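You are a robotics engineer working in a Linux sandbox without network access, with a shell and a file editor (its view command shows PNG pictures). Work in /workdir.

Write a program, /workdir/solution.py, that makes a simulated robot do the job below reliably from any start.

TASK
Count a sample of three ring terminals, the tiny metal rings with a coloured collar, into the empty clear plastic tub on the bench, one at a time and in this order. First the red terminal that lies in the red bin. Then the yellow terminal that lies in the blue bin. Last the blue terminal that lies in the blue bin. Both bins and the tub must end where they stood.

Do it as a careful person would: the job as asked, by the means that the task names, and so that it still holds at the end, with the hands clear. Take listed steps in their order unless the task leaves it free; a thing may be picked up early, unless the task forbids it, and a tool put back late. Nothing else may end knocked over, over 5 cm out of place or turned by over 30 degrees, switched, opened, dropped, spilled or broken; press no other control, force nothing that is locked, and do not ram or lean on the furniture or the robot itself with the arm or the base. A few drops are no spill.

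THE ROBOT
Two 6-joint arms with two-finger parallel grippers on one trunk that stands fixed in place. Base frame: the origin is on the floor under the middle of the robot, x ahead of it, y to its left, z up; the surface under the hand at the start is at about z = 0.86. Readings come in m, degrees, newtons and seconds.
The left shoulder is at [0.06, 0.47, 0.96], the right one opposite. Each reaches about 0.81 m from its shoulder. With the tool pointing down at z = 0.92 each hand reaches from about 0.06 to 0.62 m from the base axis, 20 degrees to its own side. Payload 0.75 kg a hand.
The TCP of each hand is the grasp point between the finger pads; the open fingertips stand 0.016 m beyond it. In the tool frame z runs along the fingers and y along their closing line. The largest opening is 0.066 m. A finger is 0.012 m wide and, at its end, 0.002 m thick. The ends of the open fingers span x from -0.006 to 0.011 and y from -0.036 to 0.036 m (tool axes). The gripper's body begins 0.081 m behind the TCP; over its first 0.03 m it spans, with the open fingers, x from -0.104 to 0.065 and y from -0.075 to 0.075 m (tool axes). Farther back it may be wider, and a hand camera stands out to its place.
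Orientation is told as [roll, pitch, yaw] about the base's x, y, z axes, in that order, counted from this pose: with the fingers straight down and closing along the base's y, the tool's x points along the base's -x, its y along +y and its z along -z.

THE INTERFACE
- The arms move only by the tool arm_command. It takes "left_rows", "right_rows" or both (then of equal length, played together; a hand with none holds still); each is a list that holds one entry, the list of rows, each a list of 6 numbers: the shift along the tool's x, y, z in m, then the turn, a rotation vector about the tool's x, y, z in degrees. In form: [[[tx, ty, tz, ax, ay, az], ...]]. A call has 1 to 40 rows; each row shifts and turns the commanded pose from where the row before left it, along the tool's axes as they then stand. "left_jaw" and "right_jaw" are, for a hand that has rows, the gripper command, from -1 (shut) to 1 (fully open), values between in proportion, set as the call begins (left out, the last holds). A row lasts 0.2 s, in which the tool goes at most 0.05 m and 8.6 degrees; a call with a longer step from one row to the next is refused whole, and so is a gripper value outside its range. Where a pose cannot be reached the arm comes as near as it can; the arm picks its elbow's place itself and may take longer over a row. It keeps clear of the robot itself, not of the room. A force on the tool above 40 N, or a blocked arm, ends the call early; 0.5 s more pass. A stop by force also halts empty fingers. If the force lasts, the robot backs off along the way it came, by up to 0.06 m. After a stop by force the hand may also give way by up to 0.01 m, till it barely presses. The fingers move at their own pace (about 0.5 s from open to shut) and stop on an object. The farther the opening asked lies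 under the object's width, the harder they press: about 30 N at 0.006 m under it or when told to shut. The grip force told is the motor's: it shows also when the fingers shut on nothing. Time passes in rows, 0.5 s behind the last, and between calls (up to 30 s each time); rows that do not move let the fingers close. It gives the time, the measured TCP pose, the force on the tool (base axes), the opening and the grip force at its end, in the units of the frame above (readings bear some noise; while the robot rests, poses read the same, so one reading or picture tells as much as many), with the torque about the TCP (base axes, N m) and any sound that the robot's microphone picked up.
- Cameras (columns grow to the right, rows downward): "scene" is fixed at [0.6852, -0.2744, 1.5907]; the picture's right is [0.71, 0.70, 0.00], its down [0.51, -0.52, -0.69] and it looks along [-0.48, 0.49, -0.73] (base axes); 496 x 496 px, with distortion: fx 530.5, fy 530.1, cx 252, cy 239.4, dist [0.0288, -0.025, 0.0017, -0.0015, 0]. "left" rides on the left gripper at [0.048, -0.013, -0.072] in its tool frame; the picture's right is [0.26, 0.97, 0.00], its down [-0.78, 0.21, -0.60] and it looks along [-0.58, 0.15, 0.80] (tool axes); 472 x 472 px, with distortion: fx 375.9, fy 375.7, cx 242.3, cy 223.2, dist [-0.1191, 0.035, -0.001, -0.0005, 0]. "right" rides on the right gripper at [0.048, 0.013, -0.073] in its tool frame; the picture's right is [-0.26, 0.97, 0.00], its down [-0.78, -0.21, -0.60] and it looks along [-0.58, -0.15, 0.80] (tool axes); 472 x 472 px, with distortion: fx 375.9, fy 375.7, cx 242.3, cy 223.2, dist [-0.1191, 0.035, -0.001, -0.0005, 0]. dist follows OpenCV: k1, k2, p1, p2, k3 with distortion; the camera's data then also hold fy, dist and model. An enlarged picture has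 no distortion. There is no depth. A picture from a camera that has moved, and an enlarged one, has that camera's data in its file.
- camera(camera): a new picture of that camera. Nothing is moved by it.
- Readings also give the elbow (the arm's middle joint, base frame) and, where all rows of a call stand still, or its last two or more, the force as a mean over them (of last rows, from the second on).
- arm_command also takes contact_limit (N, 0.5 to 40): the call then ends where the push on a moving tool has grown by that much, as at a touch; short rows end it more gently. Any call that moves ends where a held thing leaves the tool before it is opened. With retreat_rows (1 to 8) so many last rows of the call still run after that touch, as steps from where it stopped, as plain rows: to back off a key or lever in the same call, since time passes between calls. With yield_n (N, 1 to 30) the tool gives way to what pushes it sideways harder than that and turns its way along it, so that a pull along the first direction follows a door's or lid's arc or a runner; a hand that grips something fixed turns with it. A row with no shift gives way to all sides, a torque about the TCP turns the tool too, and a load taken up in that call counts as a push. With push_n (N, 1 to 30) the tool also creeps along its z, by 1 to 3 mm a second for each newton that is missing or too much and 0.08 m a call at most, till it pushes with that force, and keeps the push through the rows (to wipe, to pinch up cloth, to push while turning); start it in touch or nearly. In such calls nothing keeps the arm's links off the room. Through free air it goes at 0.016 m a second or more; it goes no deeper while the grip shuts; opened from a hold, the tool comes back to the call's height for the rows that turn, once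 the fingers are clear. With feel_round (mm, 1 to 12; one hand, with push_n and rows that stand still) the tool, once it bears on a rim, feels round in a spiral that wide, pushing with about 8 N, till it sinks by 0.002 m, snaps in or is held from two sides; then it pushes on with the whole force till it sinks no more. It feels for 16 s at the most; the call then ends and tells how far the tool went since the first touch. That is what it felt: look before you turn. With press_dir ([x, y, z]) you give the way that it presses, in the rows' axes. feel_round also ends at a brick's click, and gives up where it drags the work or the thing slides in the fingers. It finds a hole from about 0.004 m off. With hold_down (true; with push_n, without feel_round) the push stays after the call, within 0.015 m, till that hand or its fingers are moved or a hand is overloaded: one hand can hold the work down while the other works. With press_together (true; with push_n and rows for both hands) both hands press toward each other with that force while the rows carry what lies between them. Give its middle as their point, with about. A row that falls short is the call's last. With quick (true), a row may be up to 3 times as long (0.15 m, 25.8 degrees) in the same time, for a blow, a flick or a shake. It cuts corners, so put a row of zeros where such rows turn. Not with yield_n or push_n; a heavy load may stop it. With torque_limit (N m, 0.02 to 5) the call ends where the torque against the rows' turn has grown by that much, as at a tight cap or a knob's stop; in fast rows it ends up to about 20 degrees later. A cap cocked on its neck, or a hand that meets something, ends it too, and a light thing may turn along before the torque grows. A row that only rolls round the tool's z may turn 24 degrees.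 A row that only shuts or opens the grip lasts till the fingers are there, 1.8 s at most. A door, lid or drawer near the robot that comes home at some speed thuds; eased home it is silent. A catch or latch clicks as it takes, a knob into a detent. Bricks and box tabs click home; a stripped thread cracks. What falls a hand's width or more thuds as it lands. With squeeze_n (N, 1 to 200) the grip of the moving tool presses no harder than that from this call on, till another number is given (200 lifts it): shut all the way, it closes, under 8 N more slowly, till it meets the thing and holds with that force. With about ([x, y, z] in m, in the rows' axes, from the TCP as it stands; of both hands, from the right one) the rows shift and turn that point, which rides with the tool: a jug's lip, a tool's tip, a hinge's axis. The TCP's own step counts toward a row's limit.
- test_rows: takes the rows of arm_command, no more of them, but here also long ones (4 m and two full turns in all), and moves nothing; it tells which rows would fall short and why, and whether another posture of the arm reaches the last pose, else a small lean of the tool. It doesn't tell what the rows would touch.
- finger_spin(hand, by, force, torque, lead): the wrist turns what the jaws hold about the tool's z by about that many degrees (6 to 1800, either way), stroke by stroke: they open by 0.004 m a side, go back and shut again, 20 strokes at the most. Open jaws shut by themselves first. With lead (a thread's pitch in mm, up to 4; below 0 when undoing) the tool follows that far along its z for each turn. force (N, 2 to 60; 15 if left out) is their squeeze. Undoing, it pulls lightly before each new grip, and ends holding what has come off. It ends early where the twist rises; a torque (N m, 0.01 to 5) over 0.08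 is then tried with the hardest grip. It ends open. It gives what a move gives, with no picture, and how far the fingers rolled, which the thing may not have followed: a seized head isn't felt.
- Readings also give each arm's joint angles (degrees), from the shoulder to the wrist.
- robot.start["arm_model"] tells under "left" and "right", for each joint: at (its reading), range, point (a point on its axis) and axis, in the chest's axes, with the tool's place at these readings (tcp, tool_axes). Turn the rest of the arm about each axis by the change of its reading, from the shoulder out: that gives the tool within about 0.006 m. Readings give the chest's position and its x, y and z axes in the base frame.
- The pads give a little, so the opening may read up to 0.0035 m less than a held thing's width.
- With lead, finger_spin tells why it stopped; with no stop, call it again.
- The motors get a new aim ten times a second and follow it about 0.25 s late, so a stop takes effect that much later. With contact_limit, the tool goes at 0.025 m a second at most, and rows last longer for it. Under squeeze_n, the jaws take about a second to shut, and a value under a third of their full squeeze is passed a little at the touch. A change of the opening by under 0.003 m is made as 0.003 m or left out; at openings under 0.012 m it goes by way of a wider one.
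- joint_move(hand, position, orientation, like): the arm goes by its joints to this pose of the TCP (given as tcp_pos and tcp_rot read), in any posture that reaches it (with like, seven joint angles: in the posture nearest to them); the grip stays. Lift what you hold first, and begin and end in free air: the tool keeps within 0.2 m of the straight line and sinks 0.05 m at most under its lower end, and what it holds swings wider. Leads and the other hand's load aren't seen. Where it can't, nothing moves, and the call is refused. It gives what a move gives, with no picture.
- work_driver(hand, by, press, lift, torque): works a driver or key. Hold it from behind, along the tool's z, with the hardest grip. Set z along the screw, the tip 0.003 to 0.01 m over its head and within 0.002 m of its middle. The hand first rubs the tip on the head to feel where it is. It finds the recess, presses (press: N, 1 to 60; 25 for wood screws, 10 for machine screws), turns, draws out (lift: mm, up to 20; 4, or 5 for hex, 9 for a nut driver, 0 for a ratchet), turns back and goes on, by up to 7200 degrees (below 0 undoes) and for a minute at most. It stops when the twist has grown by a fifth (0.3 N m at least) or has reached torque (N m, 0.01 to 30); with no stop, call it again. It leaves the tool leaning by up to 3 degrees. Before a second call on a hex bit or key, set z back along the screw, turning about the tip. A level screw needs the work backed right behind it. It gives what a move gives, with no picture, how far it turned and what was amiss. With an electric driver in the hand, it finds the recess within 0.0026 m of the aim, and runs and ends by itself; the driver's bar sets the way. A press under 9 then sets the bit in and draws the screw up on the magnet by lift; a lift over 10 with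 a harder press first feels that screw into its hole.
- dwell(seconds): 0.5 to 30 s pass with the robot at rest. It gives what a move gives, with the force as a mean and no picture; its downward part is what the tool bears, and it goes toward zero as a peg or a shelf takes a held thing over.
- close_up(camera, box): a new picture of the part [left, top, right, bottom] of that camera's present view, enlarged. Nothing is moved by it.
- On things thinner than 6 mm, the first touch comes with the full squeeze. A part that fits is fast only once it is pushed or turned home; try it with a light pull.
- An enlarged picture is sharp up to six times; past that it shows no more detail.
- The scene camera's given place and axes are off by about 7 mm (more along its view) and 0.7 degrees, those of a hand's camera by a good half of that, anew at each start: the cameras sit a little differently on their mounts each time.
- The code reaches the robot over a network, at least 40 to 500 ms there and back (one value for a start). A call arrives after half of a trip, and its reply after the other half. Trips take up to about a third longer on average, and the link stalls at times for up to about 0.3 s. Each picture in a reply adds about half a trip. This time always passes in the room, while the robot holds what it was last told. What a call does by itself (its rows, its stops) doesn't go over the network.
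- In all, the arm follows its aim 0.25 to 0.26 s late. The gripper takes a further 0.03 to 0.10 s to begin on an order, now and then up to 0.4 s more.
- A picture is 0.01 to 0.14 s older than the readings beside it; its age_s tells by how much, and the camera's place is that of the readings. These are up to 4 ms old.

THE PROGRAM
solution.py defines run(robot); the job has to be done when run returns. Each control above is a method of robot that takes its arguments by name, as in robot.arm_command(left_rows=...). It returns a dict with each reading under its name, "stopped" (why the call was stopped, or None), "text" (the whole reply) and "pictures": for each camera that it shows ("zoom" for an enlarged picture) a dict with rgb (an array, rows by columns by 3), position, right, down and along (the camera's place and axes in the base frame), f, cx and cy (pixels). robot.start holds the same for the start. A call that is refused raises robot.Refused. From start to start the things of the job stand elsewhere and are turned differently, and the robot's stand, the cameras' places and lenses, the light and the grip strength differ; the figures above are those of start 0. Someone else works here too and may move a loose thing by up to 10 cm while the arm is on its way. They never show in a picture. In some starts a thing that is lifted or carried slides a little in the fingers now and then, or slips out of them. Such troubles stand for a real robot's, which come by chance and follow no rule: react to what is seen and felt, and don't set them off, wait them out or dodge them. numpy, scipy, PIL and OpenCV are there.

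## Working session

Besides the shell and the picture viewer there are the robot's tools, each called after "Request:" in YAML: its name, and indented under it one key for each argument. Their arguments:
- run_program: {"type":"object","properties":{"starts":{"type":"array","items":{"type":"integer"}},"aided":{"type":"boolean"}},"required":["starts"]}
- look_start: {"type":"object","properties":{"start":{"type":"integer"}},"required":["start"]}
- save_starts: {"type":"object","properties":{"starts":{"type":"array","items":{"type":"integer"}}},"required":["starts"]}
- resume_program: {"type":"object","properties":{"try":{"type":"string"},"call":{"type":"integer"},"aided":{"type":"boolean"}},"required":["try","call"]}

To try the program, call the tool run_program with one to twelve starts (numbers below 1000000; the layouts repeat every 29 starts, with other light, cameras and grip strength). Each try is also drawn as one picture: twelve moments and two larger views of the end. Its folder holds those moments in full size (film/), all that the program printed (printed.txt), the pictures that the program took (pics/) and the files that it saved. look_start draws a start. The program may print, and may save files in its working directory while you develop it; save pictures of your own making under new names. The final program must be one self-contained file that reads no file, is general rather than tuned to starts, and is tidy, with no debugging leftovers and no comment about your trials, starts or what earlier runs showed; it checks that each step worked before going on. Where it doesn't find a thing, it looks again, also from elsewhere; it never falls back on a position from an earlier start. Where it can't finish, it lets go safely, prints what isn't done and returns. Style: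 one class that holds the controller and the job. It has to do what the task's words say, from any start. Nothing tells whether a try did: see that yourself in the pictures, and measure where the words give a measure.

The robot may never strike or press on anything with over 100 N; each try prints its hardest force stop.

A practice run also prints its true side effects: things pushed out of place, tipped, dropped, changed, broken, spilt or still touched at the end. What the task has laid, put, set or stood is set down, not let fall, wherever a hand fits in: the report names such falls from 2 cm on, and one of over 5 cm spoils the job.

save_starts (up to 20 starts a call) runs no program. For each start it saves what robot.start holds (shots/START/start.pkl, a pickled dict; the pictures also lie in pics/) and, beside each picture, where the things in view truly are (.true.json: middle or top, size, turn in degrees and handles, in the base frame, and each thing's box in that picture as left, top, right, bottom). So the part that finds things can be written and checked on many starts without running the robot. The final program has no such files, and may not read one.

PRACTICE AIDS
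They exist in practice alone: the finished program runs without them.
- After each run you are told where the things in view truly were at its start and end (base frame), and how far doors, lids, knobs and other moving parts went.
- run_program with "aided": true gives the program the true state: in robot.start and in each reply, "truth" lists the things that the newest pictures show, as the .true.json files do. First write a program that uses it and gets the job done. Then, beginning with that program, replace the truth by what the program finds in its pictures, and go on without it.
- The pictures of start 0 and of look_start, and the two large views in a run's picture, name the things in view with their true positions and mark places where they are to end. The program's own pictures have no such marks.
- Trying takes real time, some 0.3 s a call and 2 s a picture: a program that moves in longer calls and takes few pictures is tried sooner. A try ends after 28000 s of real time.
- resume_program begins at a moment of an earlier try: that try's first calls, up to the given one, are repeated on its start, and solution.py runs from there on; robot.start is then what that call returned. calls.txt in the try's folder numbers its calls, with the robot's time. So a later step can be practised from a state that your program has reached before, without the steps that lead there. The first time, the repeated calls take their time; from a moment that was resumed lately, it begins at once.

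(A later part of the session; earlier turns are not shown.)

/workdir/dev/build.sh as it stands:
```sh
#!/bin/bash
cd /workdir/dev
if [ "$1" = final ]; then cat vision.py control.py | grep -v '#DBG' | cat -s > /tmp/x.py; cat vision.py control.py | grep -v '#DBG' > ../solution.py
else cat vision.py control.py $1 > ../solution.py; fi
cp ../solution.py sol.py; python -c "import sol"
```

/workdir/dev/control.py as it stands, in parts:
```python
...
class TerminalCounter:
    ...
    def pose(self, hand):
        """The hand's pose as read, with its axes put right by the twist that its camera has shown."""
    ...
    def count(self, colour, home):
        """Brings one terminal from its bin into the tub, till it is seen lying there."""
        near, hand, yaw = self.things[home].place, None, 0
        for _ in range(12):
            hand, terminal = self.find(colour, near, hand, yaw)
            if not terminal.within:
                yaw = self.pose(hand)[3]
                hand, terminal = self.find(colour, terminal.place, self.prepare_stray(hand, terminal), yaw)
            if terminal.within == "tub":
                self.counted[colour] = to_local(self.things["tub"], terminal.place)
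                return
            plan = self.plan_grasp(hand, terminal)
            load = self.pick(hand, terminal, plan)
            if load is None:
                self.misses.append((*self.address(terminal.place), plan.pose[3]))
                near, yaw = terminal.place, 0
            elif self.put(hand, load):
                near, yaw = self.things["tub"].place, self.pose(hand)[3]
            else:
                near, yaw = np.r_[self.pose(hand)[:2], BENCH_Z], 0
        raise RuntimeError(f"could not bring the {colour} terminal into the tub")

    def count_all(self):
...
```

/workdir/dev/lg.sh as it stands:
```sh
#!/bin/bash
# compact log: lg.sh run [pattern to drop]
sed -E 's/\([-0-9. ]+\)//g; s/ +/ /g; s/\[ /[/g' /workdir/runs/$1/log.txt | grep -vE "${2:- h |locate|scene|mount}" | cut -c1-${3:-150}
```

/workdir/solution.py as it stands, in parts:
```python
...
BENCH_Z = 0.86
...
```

Request:
run_program:
  starts: [2021,2022,2023,2024,2025,2026,2027,2028,2029,2030]

```text
start 2021: the program ran to its end; ended at 266 s after 197 calls; force stops 0; side effects: none; picture: runs/047_start2021/film.png
truly, at the start (base frame, m): ring terminal middle [0.421, 0.27, 0.867], turned -90.0 degrees; weighing tub middle [0.374, 0.012, 0.89], turned -130.0 degrees; ring terminal middle [0.42, -0.19, 0.867], turned -90.0 degrees; ring terminal middle [0.42, -0.15, 0.867], turned -90.0 degrees; blue COUNT bin middle [0.42, -0.17, 0.905], turned -90.0 degrees; red REJECTS bin middle [0.42, 0.27, 0.905], turned -90.0 degrees; sleeved busbar middle [0.585, -0.185, 0.869], turned -92.0 degrees
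truly, at the end (base frame, m): ring terminal middle [0.37, 0.013, 0.867], turned 50.0 degrees; weighing tub middle [0.373, 0.01, 0.89], turned -130.0 degrees; ring terminal middle [0.362, -0.011, 0.867], turned -128.0 degrees; ring terminal middle [0.378, 0.029, 0.867], turned 52.0 degrees; red REJECTS bin middle [0.424, 0.273, 0.905], turned -91.0 degrees; digital scale tare button middle [0.614, -0.605, 0.879], slid to -0.0 (shut 0.0, open 0.002); blue COUNT bin middle [0.419, -0.171, 0.905], turned -90.0 degrees; sponge middle [0.61, -0.36, 0.876]
truly, parts that move: press ram slides from 0 (shut) to 38 (open) mm: -0 at the start, -0 to -0 on the way, -0 at the end; press lever turns from 0 (shut) to 70 (open) degrees: -0 at the start, -0 to -0 on the way, -0 at the end; counter reset button slides from 0 (shut) to 3 (open) mm: -0 at the start, -0 to -0 on the way, -0 at the end; oven tray slides from 0 (shut) to 165 (open) mm: 0 at the start, 0 to 0 on the way, 0 at the end; oven temperature dial turns from 0 (shut) to 240 (open) degrees: 0 at the start, 0 to 0 on the way, 0 at the end; oven switch turns from -25 (shut) to 25 (open) degrees: -25 at the start, -25 to -25 on the way, -25 at the end; printer switch turns from -25 (shut) to 25 (open) degrees: -25 at the start, -25 to -25 on the way, -25 at the end; print button slides from 0 (shut) to 3 (open) mm: -0 at the start, -0 to -0 on the way, -0 at the end
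The red terminal is in the tub.
The yellow terminal is in the tub.
The blue terminal is in the tub.

start 2022: the program ran to its end; ended at 300 s after 176 calls; force stops 0; side effects: none; picture: runs/047_start2022/film.png
truly, at the start (base frame, m): ring terminal middle [0.421, 0.27, 0.867], turned -90.0 degrees; weighing tub middle [0.397, 0.049, 0.89], turned -105.0 degrees; ring terminal middle [0.42, -0.19, 0.867], turned -90.0 degrees; ring terminal middle [0.42, -0.15, 0.867], turned -90.0 degrees; blue COUNT bin middle [0.42, -0.17, 0.905], turned -90.0 degrees; red REJECTS bin middle [0.42, 0.27, 0.905], turned -90.0 degrees; sleeved busbar middle [0.585, -0.185, 0.869], turned -92.0 degrees; sleeved busbar middle [0.637, -0.185, 0.869], turned -92.0 degrees
truly, at the end (base frame, m): ring terminal middle [0.396, 0.044, 0.867], turned -105.0 degrees; weighing tub middle [0.393, 0.043, 0.89], turned -104.0 degrees; ring terminal middle [0.387, 0.024, 0.867], turned 76.0 degrees; ring terminal middle [0.397, 0.063, 0.867], turned -104.0 degrees; red REJECTS bin middle [0.42, 0.27, 0.905], turned -90.0 degrees; digital scale tare button middle [0.614, -0.605, 0.879], slid to -0.0 (shut 0.0, open 0.002); blue COUNT bin middle [0.42, -0.174, 0.905], turned -90.0 degrees; test splice middle [0.577, 0.35, 0.868], turned -89.0 degrees; sponge middle [0.61, -0.36, 0.876]
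truly, parts that move: counter reset button slides from 0 (shut) to 3 (open) mm: -0 at the start, -0 to -0 on the way, -0 at the end; press ram slides from 0 (shut) to 38 (open) mm: -0 at the start, -0 to -0 on the way, -0 at the end; oven temperature dial turns from 0 (shut) to 240 (open) degrees: 0 at the start, 0 to 0 on the way, 0 at the end; press lever turns from 0 (shut) to 70 (open) degrees: -0 at the start, -0 to -0 on the way, -0 at the end; oven tray slides from 0 (shut) to 165 (open) mm: 0 at the start, 0 to 0 on the way, 0 at the end; oven switch turns from -25 (shut) to 25 (open) degrees: -25 at the start, -25 to -25 on the way, -25 at the end; printer switch turns from -25 (shut) to 25 (open) degrees: -25 at the start, -25 to -25 on the way, -25 at the end; print button slides from 0 (shut) to 3 (open) mm: -0 at the start, -0 to -0 on the way, -0 at the end
The red terminal is in the tub.
The yellow terminal is in the tub.
The blue terminal is in the tub.

start 2023: the program ran to its end; ended at 260 s after 187 calls; force stops 0; side effects: none; picture: runs/047_start2023/film.png
truly, at the start (base frame, m): ring terminal middle [0.321, 0.32, 0.867], turned -90.0 degrees; weighing tub middle [0.283, 0.065, 0.89], turned -68.0 degrees; ring terminal middle [0.32, -0.14, 0.867], turned -90.0 degrees; ring terminal middle [0.32, -0.1, 0.867], turned -90.0 degrees; blue COUNT bin middle [0.32, -0.12, 0.905], turned -90.0 degrees; red REJECTS bin middle [0.32, 0.32, 0.905], turned -90.0 degrees; sleeved busbar middle [0.485, -0.135, 0.869], turned -92.0 degrees; press lever middle [0.568, 0.394, 1.14], turned to -0.0 degrees (shut 0.0, open 70.0); sleeved busbar middle [0.537, -0.135, 0.869], turned -92.0 degrees; press ram middle [0.565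, 0.43, 1.015], slid to -0.0 (shut 0.0, open 0.038); test splice middle [0.477, 0.4, 0.868], turned -89.0 degrees; sponge middle [0.51, -0.31, 0.876]; sleeved busbar middle [0.589, -0.135, 0.869], turned -87.0 degrees; oven temperature dial middle [0.675, 0.015, 0.96], turned to 0.0 degrees (shut 0.0, open 240.0)
truly, at the end (base frame, m): ring terminal middle [0.292, 0.067, 0.867], turned -70.0 degrees; weighing tub middle [0.284, 0.063, 0.89], turned -68.0 degrees; ring terminal middle [0.298, 0.049, 0.867], turned -68.0 degrees; ring terminal middle [0.279, 0.083, 0.867], turned -68.0 degrees; red REJECTS bin middle [0.319, 0.323, 0.905], turned -91.0 degrees; test splice middle [0.477, 0.55, 0.868], turned -94.0 degrees; press ram middle [0.565, 0.43, 1.015], slid to -0.0 (shut 0.0, open 0.038); test splice middle [0.477, 0.4, 0.868], turned -89.0 degrees; digital scale tare button middle [0.514, -0.555, 0.879], slid to -0.0 (shut 0.0, open 0.002); rubber stamp middle [0.52, -0.67, 0.899], turned -85.0 degrees; sponge middle [0.51, -0.31, 0.876]; digital scale middle [0.6, -0.5, 0.869], turned -90.0 degrees; blue COUNT bin middle [0.319, -0.123, 0.905], turned -90.0 degrees; stock card middle [0.52, -0.8, 0.86], turned -87.0 degrees
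truly, parts that move: press lever turns from 0 (shut) to 70 (open) degrees: -0 at the start, -0 to -0 on the way, -0 at the end; press ram slides from 0 (shut) to 38 (open) mm: -0 at the start, -0 to -0 on the way, -0 at the end; oven temperature dial turns from 0 (shut) to 240 (open) degrees: 0 at the start, 0 to 0 on the way, 0 at the end; counter reset button slides from 0 (shut) to 3 (open) mm: -0 at the start, -0 to -0 on the way, -0 at the end; oven tray slides from 0 (shut) to 165 (open) mm: 0 at the start, 0 to 0 on the way, 0 at the end; oven switch turns from -25 (shut) to 25 (open) degrees: -25 at the start, -25 to -25 on the way, -25 at the end; printer switch turns from -25 (shut) to 25 (open) degrees: -25 at the start, -25 to -25 on the way, -25 at the end; digital scale tare button slides from 0 (shut) to 2 (open) mm: -0 at the start, -0 to -0 on the way, -0 at the end
The red terminal is in the tub.
The yellow terminal is in the tub.
The blue terminal is in the tub.

start 2024: the program ran to its end; ended at 227 s after 163 calls; force stops 0; side effects: none; picture: runs/047_start2024/film.png
truly, at the start (base frame, m): ring terminal middle [0.37, 0.27, 0.867], turned -90.0 degrees; weighing tub middle [0.323, 0.128, 0.89], turned 174.0 degrees; ring terminal middle [0.37, -0.19, 0.867], turned -90.0 degrees; ring terminal middle [0.37, -0.15, 0.867], turned -90.0 degrees; blue COUNT bin middle [0.37, -0.17, 0.905], turned -90.0 degrees; red REJECTS bin middle [0.37, 0.27, 0.905], turned -90.0 degrees; sleeved busbar middle [0.535, -0.185, 0.869], turned -92.0 degrees; sleeved busbar middle [0.587, -0.185, 0.869], turned -92.0 degrees; press lever middle [0.618, 0.344, 1.14], turned to -0.0 degrees (shut 0.0, open 70.0); sleeved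 busbar middle [0.639, -0.185, 0.869], turned -87.0 degrees; test splice middle [0.527, 0.35, 0.868], turned -89.0 degrees
truly, at the end (base frame, m): ring terminal middle [0.351, 0.124, 0.867], turned 32.0 degrees; weighing tub middle [0.323, 0.124, 0.89], turned 174.0 degrees; ring terminal middle [0.304, 0.135, 0.867], turned 170.0 degrees; ring terminal middle [0.341, 0.133, 0.869], turned 179.0 degrees; red REJECTS bin middle [0.369, 0.27, 0.905], turned -90.0 degrees; test splice middle [0.527, 0.5, 0.868], turned -94.0 degrees; counter reset button middle [0.559, 0.645, 0.897], slid to -0.0 (shut 0.0, open 0.003); digital scale tare button middle [0.564, -0.605, 0.879], slid to -0.0 (shut 0.0, open 0.002); test splice middle [0.527, 0.35, 0.868], turned -89.0 degrees; sponge middle [0.56, -0.36, 0.876]; blue COUNT bin middle [0.369, -0.171, 0.905], turned -90.0 degrees; rubber stamp middle [0.57, -0.72, 0.899], turned -85.0 degrees
truly, parts that move: press lever turns from 0 (shut) to 70 (open) degrees: -0 at the start, -0 to -0 on the way, -0 at the end; press ram slides from 0 (shut) to 38 (open) mm: -0 at the start, -0 to -0 on the way, -0 at the end; digital scale tare button slides from 0 (shut) to 2 (open) mm: -0 at the start, -0 to -0 on the way, -0 at the end; oven tray slides from 0 (shut) to 165 (open) mm: 0 at the start, 0 to 0 on the way, 0 at the end; oven temperature dial turns from 0 (shut) to 240 (open) degrees: 0 at the start, 0 to 0 on the way, 0 at the end; oven switch turns from -25 (shut) to 25 (open) degrees: -25 at the start, -25 to -25 on the way, -25 at the end; counter reset button slides from 0 (shut) to 3 (open) mm: -0 at the start, -0 to -0 on the way, -0 at the end; printer switch turns from -25 (shut) to 25 (open) degrees: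 -25 at the start, -25 to -25 on the way, -25 at the end
The red terminal is in the tub.
The yellow terminal is in the tub.
The blue terminal is in the tub.

start 2025: the program ran to its end; ended at 280 s after 159 calls; force stops 0; side effects: none; picture: runs/047_start2025/film.png
truly, at the start (base frame, m): ring terminal middle [0.32, 0.27, 0.867], turned -90.0 degrees; weighing tub middle [0.297, 0.061, 0.89], turned -41.0 degrees; ring terminal middle [0.32, -0.19, 0.867], turned -90.0 degrees; ring terminal middle [0.32, -0.15, 0.867], turned -90.0 degrees; blue COUNT bin middle [0.32, -0.17, 0.905], turned -90.0 degrees; red REJECTS bin middle [0.32, 0.27, 0.905], turned -90.0 degrees; sleeved busbar middle [0.485, -0.185, 0.869], turned -92.0 degrees; sleeved busbar middle [0.537, -0.185, 0.869], turned -92.0 degrees; press lever middle [0.568, 0.344, 1.14], turned to -0.0 degrees (shut 0.0, open 70.0); test splice middle [0.477, 0.35, 0.868], turned -89.0 degrees; press ram middle [0.565, 0.38, 1.015], slid to -0.0 (shut 0.0, open 0.038); sleeved busbar middle [0.589, -0.185, 0.869], turned -87.0 degrees; sponge middle [0.51, -0.36, 0.876]; oven temperature dial middle [0.675, -0.035, 0.96], turned to 0.0 degrees (shut 0.0, open 240.0)
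truly, at the end (base frame, m): ring terminal middle [0.291, 0.053, 0.867], turned 134.0 degrees; weighing tub middle [0.295, 0.062, 0.89], turned -42.0 degrees; ring terminal middle [0.324, 0.049, 0.867], turned -42.0 degrees; ring terminal middle [0.249, 0.079, 0.867], turned -160.0 degrees; test splice middle [0.477, 0.5, 0.868], turned -94.0 degrees; red REJECTS bin middle [0.32, 0.274, 0.905], turned -91.0 degrees; press ram middle [0.565, 0.38, 1.015], slid to -0.0 (shut 0.0, open 0.038); test splice middle [0.477, 0.35, 0.868], turned -89.0 degrees; digital scale tare button middle [0.514, -0.605, 0.879], slid to -0.0 (shut 0.0, open 0.002); press lever middle [0.568, 0.344, 1.14], turned to -0.0 degrees (shut 0.0, open 70.0); sponge middle [0.51, -0.36, 0.876]; rubber stamp middle [0.52, -0.72, 0.899], turned -85.0 degrees; blue COUNT bin middle [0.319, -0.171, 0.905], turned -90.0 degrees; digital scale middle [0.6, -0.55, 0.869], turned -90.0 degrees
truly, parts that move: press lever turns from 0 (shut) to 70 (open) degrees: -0 at the start, -0 to -0 on the way, -0 at the end; press ram slides from 0 (shut) to 38 (open) mm: -0 at the start, -0 to -0 on the way, -0 at the end; oven temperature dial turns from 0 (shut) to 240 (open) degrees: 0 at the start, 0 to 0 on the way, 0 at the end; oven switch turns from -25 (shut) to 25 (open) degrees: -25 at the start, -25 to -25 on the way, -25 at the end; counter reset button slides from 0 (shut) to 3 (open) mm: -0 at the start, -0 to -0 on the way, -0 at the end; oven tray slides from 0 (shut) to 165 (open) mm: 0 at the start, 0 to 0 on the way, 0 at the end; digital scale tare button slides from 0 (shut) to 2 (open) mm: -0 at the start, -0 to -0 on the way, -0 at the end
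The red terminal is in the tub.
The yellow terminal is in the tub.
The blue terminal is in the tub.

start 2026: the program ran to its end; ended at 242 s after 156 calls; force stops 0; side effects: none; picture: runs/047_start2026/film.png
truly, at the start (base frame, m): ring terminal middle [0.321, 0.32, 0.867], turned -90.0 degrees; weighing tub middle [0.266, 0.077, 0.89], turned 123.0 degrees; ring terminal middle [0.32, -0.14, 0.867], turned -90.0 degrees; ring terminal middle [0.32, -0.1, 0.867], turned -90.0 degrees; blue COUNT bin middle [0.32, -0.12, 0.905], turned -90.0 degrees; red REJECTS bin middle [0.32, 0.32, 0.905], turned -90.0 degrees; sleeved busbar middle [0.485, -0.135, 0.869], turned -92.0 degrees; press lever middle [0.568, 0.394, 1.14], turned to -0.0 degrees (shut 0.0, open 70.0); sleeved busbar middle [0.537, -0.135, 0.869], turned -92.0 degrees; test splice middle [0.477, 0.4, 0.868], turned -89.0 degrees; sleeved busbar middle [0.589, -0.135, 0.869], turned -87.0 degrees; sponge middle [0.51, -0.31, 0.876]; oven temperature dial middle [0.675, 0.015, 0.96], turned to 0.0 degrees (shut 0.0, open 240.0); oven tray middle [0.72, 0.177, 0.925], slid to 0.0 (shut 0.0, open 0.165)
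truly, at the end (base frame, m): ring terminal middle [0.263, 0.074, 0.867], turned 124.0 degrees; weighing tub middle [0.265, 0.078, 0.89], turned 123.0 degrees; ring terminal middle [0.289, 0.057, 0.867], turned -56.0 degrees; ring terminal middle [0.264, 0.098, 0.867], turned -42.0 degrees; red REJECTS bin middle [0.32, 0.32, 0.905], turned -90.0 degrees; test splice middle [0.477, 0.4, 0.868], turned -89.0 degrees; digital scale tare button middle [0.514, -0.555, 0.879], slid to -0.0 (shut 0.0, open 0.002); rubber stamp middle [0.52, -0.67, 0.899], turned -85.0 degrees; sponge middle [0.51, -0.31, 0.876]; digital scale middle [0.6, -0.5, 0.869], turned -90.0 degrees; blue COUNT bin middle [0.32, -0.121, 0.905], turned -90.0 degrees
truly, parts that move: press lever turns from 0 (shut) to 70 (open) degrees: -0 at the start, -0 to -0 on the way, -0 at the end; oven temperature dial turns from 0 (shut) to 240 (open) degrees: 0 at the start, 0 to 0 on the way, 0 at the end; oven tray slides from 0 (shut) to 165 (open) mm: 0 at the start, 0 to 0 on the way, 0 at the end; press ram slides from 0 (shut) to 38 (open) mm: -0 at the start, -0 to -0 on the way, -0 at the end; counter reset button slides from 0 (shut) to 3 (open) mm: -0 at the start, -0 to -0 on the way, -0 at the end; oven switch turns from -25 (shut) to 25 (open) degrees: -25 at the start, -25 to -25 on the way, -25 at the end; printer switch turns from -25 (shut) to 25 (open) degrees: -25 at the start, -25 to -25 on the way, -25 at the end; print button slides from 0 (shut) to 3 (open) mm: -0 at the start, -0 to -0 on the way, -0 at the end
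The red terminal is in the tub.
The yellow terminal is in the tub.
The blue terminal is in the tub.

start 2027: the program ran to its end; ended at 369 s after 209 calls; force stops 0; side effects: none; picture: runs/047_start2027/film.png
truly, at the start (base frame, m): ring terminal middle [0.321, 0.22, 0.867], turned -90.0 degrees; weighing tub middle [0.299, 0.069, 0.89], turned -178.0 degrees; ring terminal middle [0.32, -0.24, 0.867], turned -90.0 degrees; ring terminal middle [0.32, -0.2, 0.867], turned -90.0 degrees; blue COUNT bin middle [0.32, -0.22, 0.905], turned -90.0 degrees; red REJECTS bin middle [0.32, 0.22, 0.905], turned -90.0 degrees; sleeved busbar middle [0.485, -0.235, 0.869], turned -92.0 degrees; sleeved busbar middle [0.537, -0.235, 0.869], turned -92.0 degrees; press lever middle [0.568, 0.294, 1.14], turned to -0.0 degrees (shut 0.0, open 70.0); test splice middle [0.477, 0.3, 0.868], turned -89.0 degrees; sleeved busbar middle [0.589, -0.235, 0.869], turned -87.0 degrees; sponge middle [0.51, -0.41, 0.876]; oven temperature dial middle [0.675, -0.085, 0.96], turned to 0.0 degrees (shut 0.0, open 240.0); oven switch middle [0.679, -0.112, 0.902], turned to -25.0 degrees (shut -25.0, open 25.0)
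truly, at the end (base frame, m): ring terminal middle [0.295, 0.062, 0.867], turned -178.0 degrees; weighing tub middle [0.296, 0.068, 0.89], turned -177.0 degrees; ring terminal middle [0.261, 0.051, 0.867], turned -10.0 degrees; ring terminal middle [0.314, 0.073, 0.867], turned 2.0 degrees; sponge middle [0.51, -0.41, 0.876]; blue COUNT bin middle [0.319, -0.219, 0.905], turned -90.0 degrees; digital scale tare button middle [0.514, -0.655, 0.879], slid to -0.0 (shut 0.0, open 0.002); red REJECTS bin middle [0.319, 0.221, 0.905], turned -90.0 degrees; test splice middle [0.477, 0.3, 0.868], turned -89.0 degrees; sleeved busbar middle [0.485, -0.235, 0.869], turned -92.0 degrees; digital scale middle [0.6, -0.6, 0.869], turned -90.0 degrees; sleeved busbar middle [0.537, -0.235, 0.869], turned -92.0 degrees
truly, parts that move: press lever turns from 0 (shut) to 70 (open) degrees: -0 at the start, -0 to -0 on the way, -0 at the end; oven temperature dial turns from 0 (shut) to 240 (open) degrees: 0 at the start, 0 to 0 on the way, 0 at the end; oven switch turns from -25 (shut) to 25 (open) degrees: -25 at the start, -25 to -25 on the way, -25 at the end; press ram slides from 0 (shut) to 38 (open) mm: -0 at the start, -0 to -0 on the way, -0 at the end; counter reset button slides from 0 (shut) to 3 (open) mm: -0 at the start, -0 to -0 on the way, -0 at the end; oven tray slides from 0 (shut) to 165 (open) mm: 0 at the start, 0 to 0 on the way, 0 at the end; printer switch turns from -25 (shut) to 25 (open) degrees: -25 at the start, -25 to -25 on the way, -25 at the end; print button slides from 0 (shut) to 3 (open) mm: -0 at the start, -0 to -0 on the way, -0 at the end
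The red terminal is in the tub.
The yellow terminal is in the tub.
The blue terminal is in the tub.

start 2028: the program ran to its end; ended at 284 s after 186 calls; force stops 0; side effects: none; picture: runs/047_start2028/film.png
truly, at the start (base frame, m): ring terminal middle [0.371, 0.27, 0.867], turned -90.0 degrees; weighing tub middle [0.327, 0.082, 0.89], turned -81.0 degrees; ring terminal middle [0.37, -0.19, 0.867], turned -90.0 degrees; ring terminal middle [0.37, -0.15, 0.867], turned -90.0 degrees; red REJECTS bin middle [0.37, 0.27, 0.905], turned -90.0 degrees; blue COUNT bin middle [0.37, -0.17, 0.905], turned -90.0 degrees; press lever middle [0.618, 0.344, 1.14], turned to -0.0 degrees (shut 0.0, open 70.0); sleeved busbar middle [0.535, -0.185, 0.869], turned -92.0 degrees; test splice middle [0.527, 0.35, 0.868], turned -89.0 degrees; press ram middle [0.615, 0.38, 1.015], slid to -0.0 (shut 0.0, open 0.038); sleeved busbar middle [0.587, -0.185, 0.869], turned -92.0 degrees; sponge middle [0.56, -0.36, 0.876]; sleeved busbar middle [0.639, -0.185, 0.869], turned -87.0 degrees
truly, at the end (base frame, m): ring terminal middle [0.329, 0.086, 0.867], turned -81.0 degrees; weighing tub middle [0.326, 0.082, 0.89], turned -80.0 degrees; ring terminal middle [0.336, 0.064, 0.867], turned -71.0 degrees; ring terminal middle [0.321, 0.114, 0.867], turned 97.0 degrees; red REJECTS bin middle [0.37, 0.27, 0.905], turned -90.0 degrees; digital scale tare button middle [0.564, -0.605, 0.879], slid to -0.0 (shut 0.0, open 0.002); press ram middle [0.615, 0.38, 1.015], slid to -0.0 (shut 0.0, open 0.038); sponge middle [0.56, -0.36, 0.876]; blue COUNT bin middle [0.37, -0.17, 0.905], turned -90.0 degrees; rubber stamp middle [0.57, -0.72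, 0.899], turned -85.0 degrees
truly, parts that move: press lever turns from 0 (shut) to 70 (open) degrees: -0 at the start, -0 to -0 on the way, -0 at the end; press ram slides from 0 (shut) to 38 (open) mm: -0 at the start, -0 to -0 on the way, -0 at the end; counter reset button slides from 0 (shut) to 3 (open) mm: -0 at the start, -0 to -0 on the way, -0 at the end; oven tray slides from 0 (shut) to 165 (open) mm: 0 at the start, 0 to 0 on the way, 0 at the end; oven temperature dial turns from 0 (shut) to 240 (open) degrees: 0 at the start, 0 to 0 on the way, 0 at the end; oven switch turns from -25 (shut) to 25 (open) degrees: -25 at the start, -25 to -25 on the way, -25 at the end; printer switch turns from -25 (shut) to 25 (open) degrees: -25 at the start, -25 to -25 on the way, -25 at the end; print button slides from 0 (shut) to 3 (open) mm: -0 at the start, -0 to -0 on the way, -0 at the end
The red terminal is in the tub.
The yellow terminal is in the tub.
The blue terminal is in the tub.

start 2029: the program ran to its end; ended at 273 s after 173 calls; force stops 0; side effects: none; picture: runs/047_start2029/film.png
truly, at the start (base frame, m): ring terminal middle [0.32, 0.22, 0.867], turned -90.0 degrees; weighing tub middle [0.296, -0.027, 0.89], turned -126.0 degrees; ring terminal middle [0.32, -0.24, 0.867], turned -90.0 degrees; ring terminal middle [0.32, -0.2, 0.867], turned -90.0 degrees; blue COUNT bin middle [0.32, -0.22, 0.905], turned -90.0 degrees; red REJECTS bin middle [0.32, 0.22, 0.905], turned -90.0 degrees; sleeved busbar middle [0.485, -0.235, 0.869], turned -92.0 degrees; sleeved busbar middle [0.537, -0.235, 0.869], turned -92.0 degrees; sleeved busbar middle [0.589, -0.235, 0.869], turned -87.0 degrees; press lever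 middle [0.568, 0.294, 1.14], turned to -0.0 degrees (shut 0.0, open 70.0); sponge middle [0.51, -0.41, 0.876]; test splice middle [0.477, 0.3, 0.868], turned -89.0 degrees; oven temperature dial middle [0.675, -0.085, 0.96], turned to 0.0 degrees (shut 0.0, open 240.0); oven switch middle [0.679, -0.112, 0.902], turned to -25.0 degrees (shut -25.0, open 25.0)
truly, at the end (base frame, m): ring terminal middle [0.301, -0.027, 0.867], turned -125.0 degrees; weighing tub middle [0.298, -0.025, 0.89], turned -126.0 degrees; ring terminal middle [0.283, -0.04, 0.867], turned 52.0 degrees; ring terminal middle [0.307, -0.007, 0.867], turned 53.0 degrees; sponge middle [0.51, -0.41, 0.876]; blue COUNT bin middle [0.319, -0.221, 0.905], turned -90.0 degrees; red REJECTS bin middle [0.32, 0.22, 0.905], turned -90.0 degrees; digital scale tare button middle [0.514, -0.655, 0.879], slid to -0.0 (shut 0.0, open 0.002); test splice middle [0.477, 0.3, 0.868], turned -89.0 degrees; press lever middle [0.568, 0.294, 1.14], turned to -0.0 degrees (shut 0.0, open 70.0); digital scale middle [0.6, -0.6, 0.869], turned -90.0 degrees; sleeved busbar middle [0.485, -0.235, 0.869], turned -92.0 degrees
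truly, parts that move: press lever turns from 0 (shut) to 70 (open) degrees: -0 at the start, -0 to -0 on the way, -0 at the end; oven temperature dial turns from 0 (shut) to 240 (open) degrees: 0 at the start, 0 to 0 on the way, 0 at the end; oven switch turns from -25 (shut) to 25 (open) degrees: -25 at the start, -25 to -25 on the way, -25 at the end; press ram slides from 0 (shut) to 38 (open) mm: -0 at the start, -0 to -0 on the way, -0 at the end; counter reset button slides from 0 (shut) to 3 (open) mm: -0 at the start, -0 to -0 on the way, -0 at the end; oven tray slides from 0 (shut) to 165 (open) mm: 0 at the start, 0 to 0 on the way, 0 at the end; printer switch turns from -25 (shut) to 25 (open) degrees: -25 at the start, -25 to -25 on the way, -25 at the end; print button slides from 0 (shut) to 3 (open) mm: -0 at the start, -0 to -0 on the way, -0 at the end
The red terminal is in the tub.
The yellow terminal is in the tub.
The blue terminal is in the tub.

start 2030: the program ran to its end; ended at 268 s after 172 calls; force stops 0; side effects: none; picture: runs/047_start2030/film.png
truly, at the start (base frame, m): ring terminal middle [0.371, 0.32, 0.867], turned -90.0 degrees; weighing tub middle [0.303, 0.108, 0.89], turned -8.0 degrees; ring terminal middle [0.37, -0.14, 0.867], turned -90.0 degrees; ring terminal middle [0.37, -0.1, 0.867], turned -90.0 degrees; red REJECTS bin middle [0.37, 0.32, 0.905], turned -90.0 degrees; blue COUNT bin middle [0.37, -0.12, 0.905], turned -90.0 degrees; press lever middle [0.618, 0.394, 1.14], turned to -0.0 degrees (shut 0.0, open 70.0); test splice middle [0.527, 0.4, 0.868], turned -89.0 degrees; press ram middle [0.615, 0.43, 1.015], slid to -0.0 (shut 0.0, open 0.038); sleeved busbar middle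 [0.535, -0.135, 0.869], turned -92.0 degrees; sleeved busbar middle [0.587, -0.135, 0.869], turned -92.0 degrees; sponge middle [0.56, -0.31, 0.876]; sleeved busbar middle [0.639, -0.135, 0.869], turned -87.0 degrees
truly, at the end (base frame, m): ring terminal middle [0.305, 0.107, 0.867], turned 174.0 degrees; weighing tub middle [0.301, 0.11, 0.89], turned -7.0 degrees; ring terminal middle [0.283, 0.124, 0.867], turned 171.0 degrees; ring terminal middle [0.265, 0.123, 0.867], turned 172.0 degrees; red REJECTS bin middle [0.369, 0.32, 0.905], turned -90.0 degrees; test splice middle [0.527, 0.4, 0.868], turned -89.0 degrees; digital scale tare button middle [0.564, -0.555, 0.879], slid to -0.0 (shut 0.0, open 0.002); rubber stamp middle [0.57, -0.67, 0.899], turned -85.0 degrees; sponge middle [0.56, -0.31, 0.876]; digital scale middle [0.65, -0.5, 0.869], turned -90.0 degrees
truly, parts that move: press lever turns from 0 (shut) to 70 (open) degrees: -0 at the start, -0 to -0 on the way, -0 at the end; press ram slides from 0 (shut) to 38 (open) mm: -0 at the start, -0 to -0 on the way, -0 at the end; counter reset button slides from 0 (shut) to 3 (open) mm: -0 at the start, -0 to -0 on the way, -0 at the end; oven tray slides from 0 (shut) to 165 (open) mm: 0 at the start, 0 to 0 on the way, 0 at the end; oven temperature dial turns from 0 (shut) to 240 (open) degrees: 0 at the start, 0 to 0 on the way, 0 at the end; oven switch turns from -25 (shut) to 25 (open) degrees: -25 at the start, -25 to -25 on the way, -25 at the end; digital scale tare button slides from 0 (shut) to 2 (open) mm: -0 at the start, -0 to -0 on the way, -0 at the end; printer switch turns from -25 (shut) to 25 (open) degrees: -25 at the start, -25 to -25 on the way, -25 at the end
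The red terminal is in the tub.
The yellow terminal is in the tub.
The blue terminal is in the tub.
```

```bash
cd /workdir/dev; ./build.sh final; cd ..; for s in $(seq 2021 2030); do echo "== $s"; dev/lg.sh 047_start$s 'STOP' 130 | grep "SLIP\|WEAK\|lost\|stall\|stray\|unsure\|not loc"; done
```

```text
== 2021
42 lost sight at 20.0
== 2022
== 2023
42 lost sight at 20.0
221 WEAK 1 rows z 888.2 w 6.4 f 0.6 
== 2024
== 2025
43 lost sight at 55.0
88 WEAK 1 rows z 885.7 w 6.5 f 0.0 
239 WEAK 1 rows z 874.9 w 6.5 f 0.3 
252 SLIP 31 rows z 988.4 w 0.0 f 23.4 stopped in row 8 (right hand): the held thing left the tool;
== 2026
226 SLIP 2 rows z 881.3 w 0.0 f 16.5 stopped in row 2 (right hand): the held thing left the tool;
== 2027
128 lost sight at 55.0
189 SLIP 31 rows z 981.6 w 0.0 f 21.5 stopped in row 21 (right hand): the held thing left the tool
237 WEAK 4 rows z 983.8 w 6.5 f 0.8 
241 SLIP 16 rows z 1002.9 w 0.0 f 21.7 stopped in row 11 (right hand): the held thing left the tool
263 stray [6.4 7.6] [0. -20. 0.]
== 2028
119 lost sight at 55.0
== 2029
== 2030
```

```bash
cd /workdir/dev; python - <<'E'
s=open('control.py').read()
a='''            else:
                near, yaw = np.r_[self.pose(hand)[:2], BENCH_Z], 0
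'''
assert s.count(a)==1
s=s.replace(a,'''            else:
                print(f"The {colour} terminal slipped from the fingers; looking for it.")
                near, yaw = np.r_[self.pose(hand)[:2], BENCH_Z], 0
''')
open('control.py','w').write(s)
E
./build.sh final; cd ..; awk 'length>120' solution.py; grep -c "DBG\|Probe\|self.log" solution.py; grep -c "^class " solution.py; diff dev/final_045.py solution.py; cp solution.py dev/final_048.py
```

```text
0
1
555c555
<             gauged=False, parked=False, source=None)
---
>             gauged=False, parked=False, shut=False, source=None)
580c580,581
<         return 3 * MM < self.opening(hand) < 20 * MM and self.state[hand.name + "_finger_force"] > SQUEEZE / 2
---
>         """Whether something keeps shut fingers apart; the grip force is no guide, as it may drop for a moment."""
>         return hand.shut and 3 * MM < self.opening(hand) < 20 * MM
589a591
>         hand.shut = opening == 0
904c906
<         if not self.holding(hand) or abs(self.opening(hand) - plan.grip.width) > 1.5 * MM:
---
>         if abs(self.opening(hand) - plan.grip.width) > 1.5 * MM:
988a991
>                 print(f"The {colour} terminal slipped from the fingers; looking for it.")
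```

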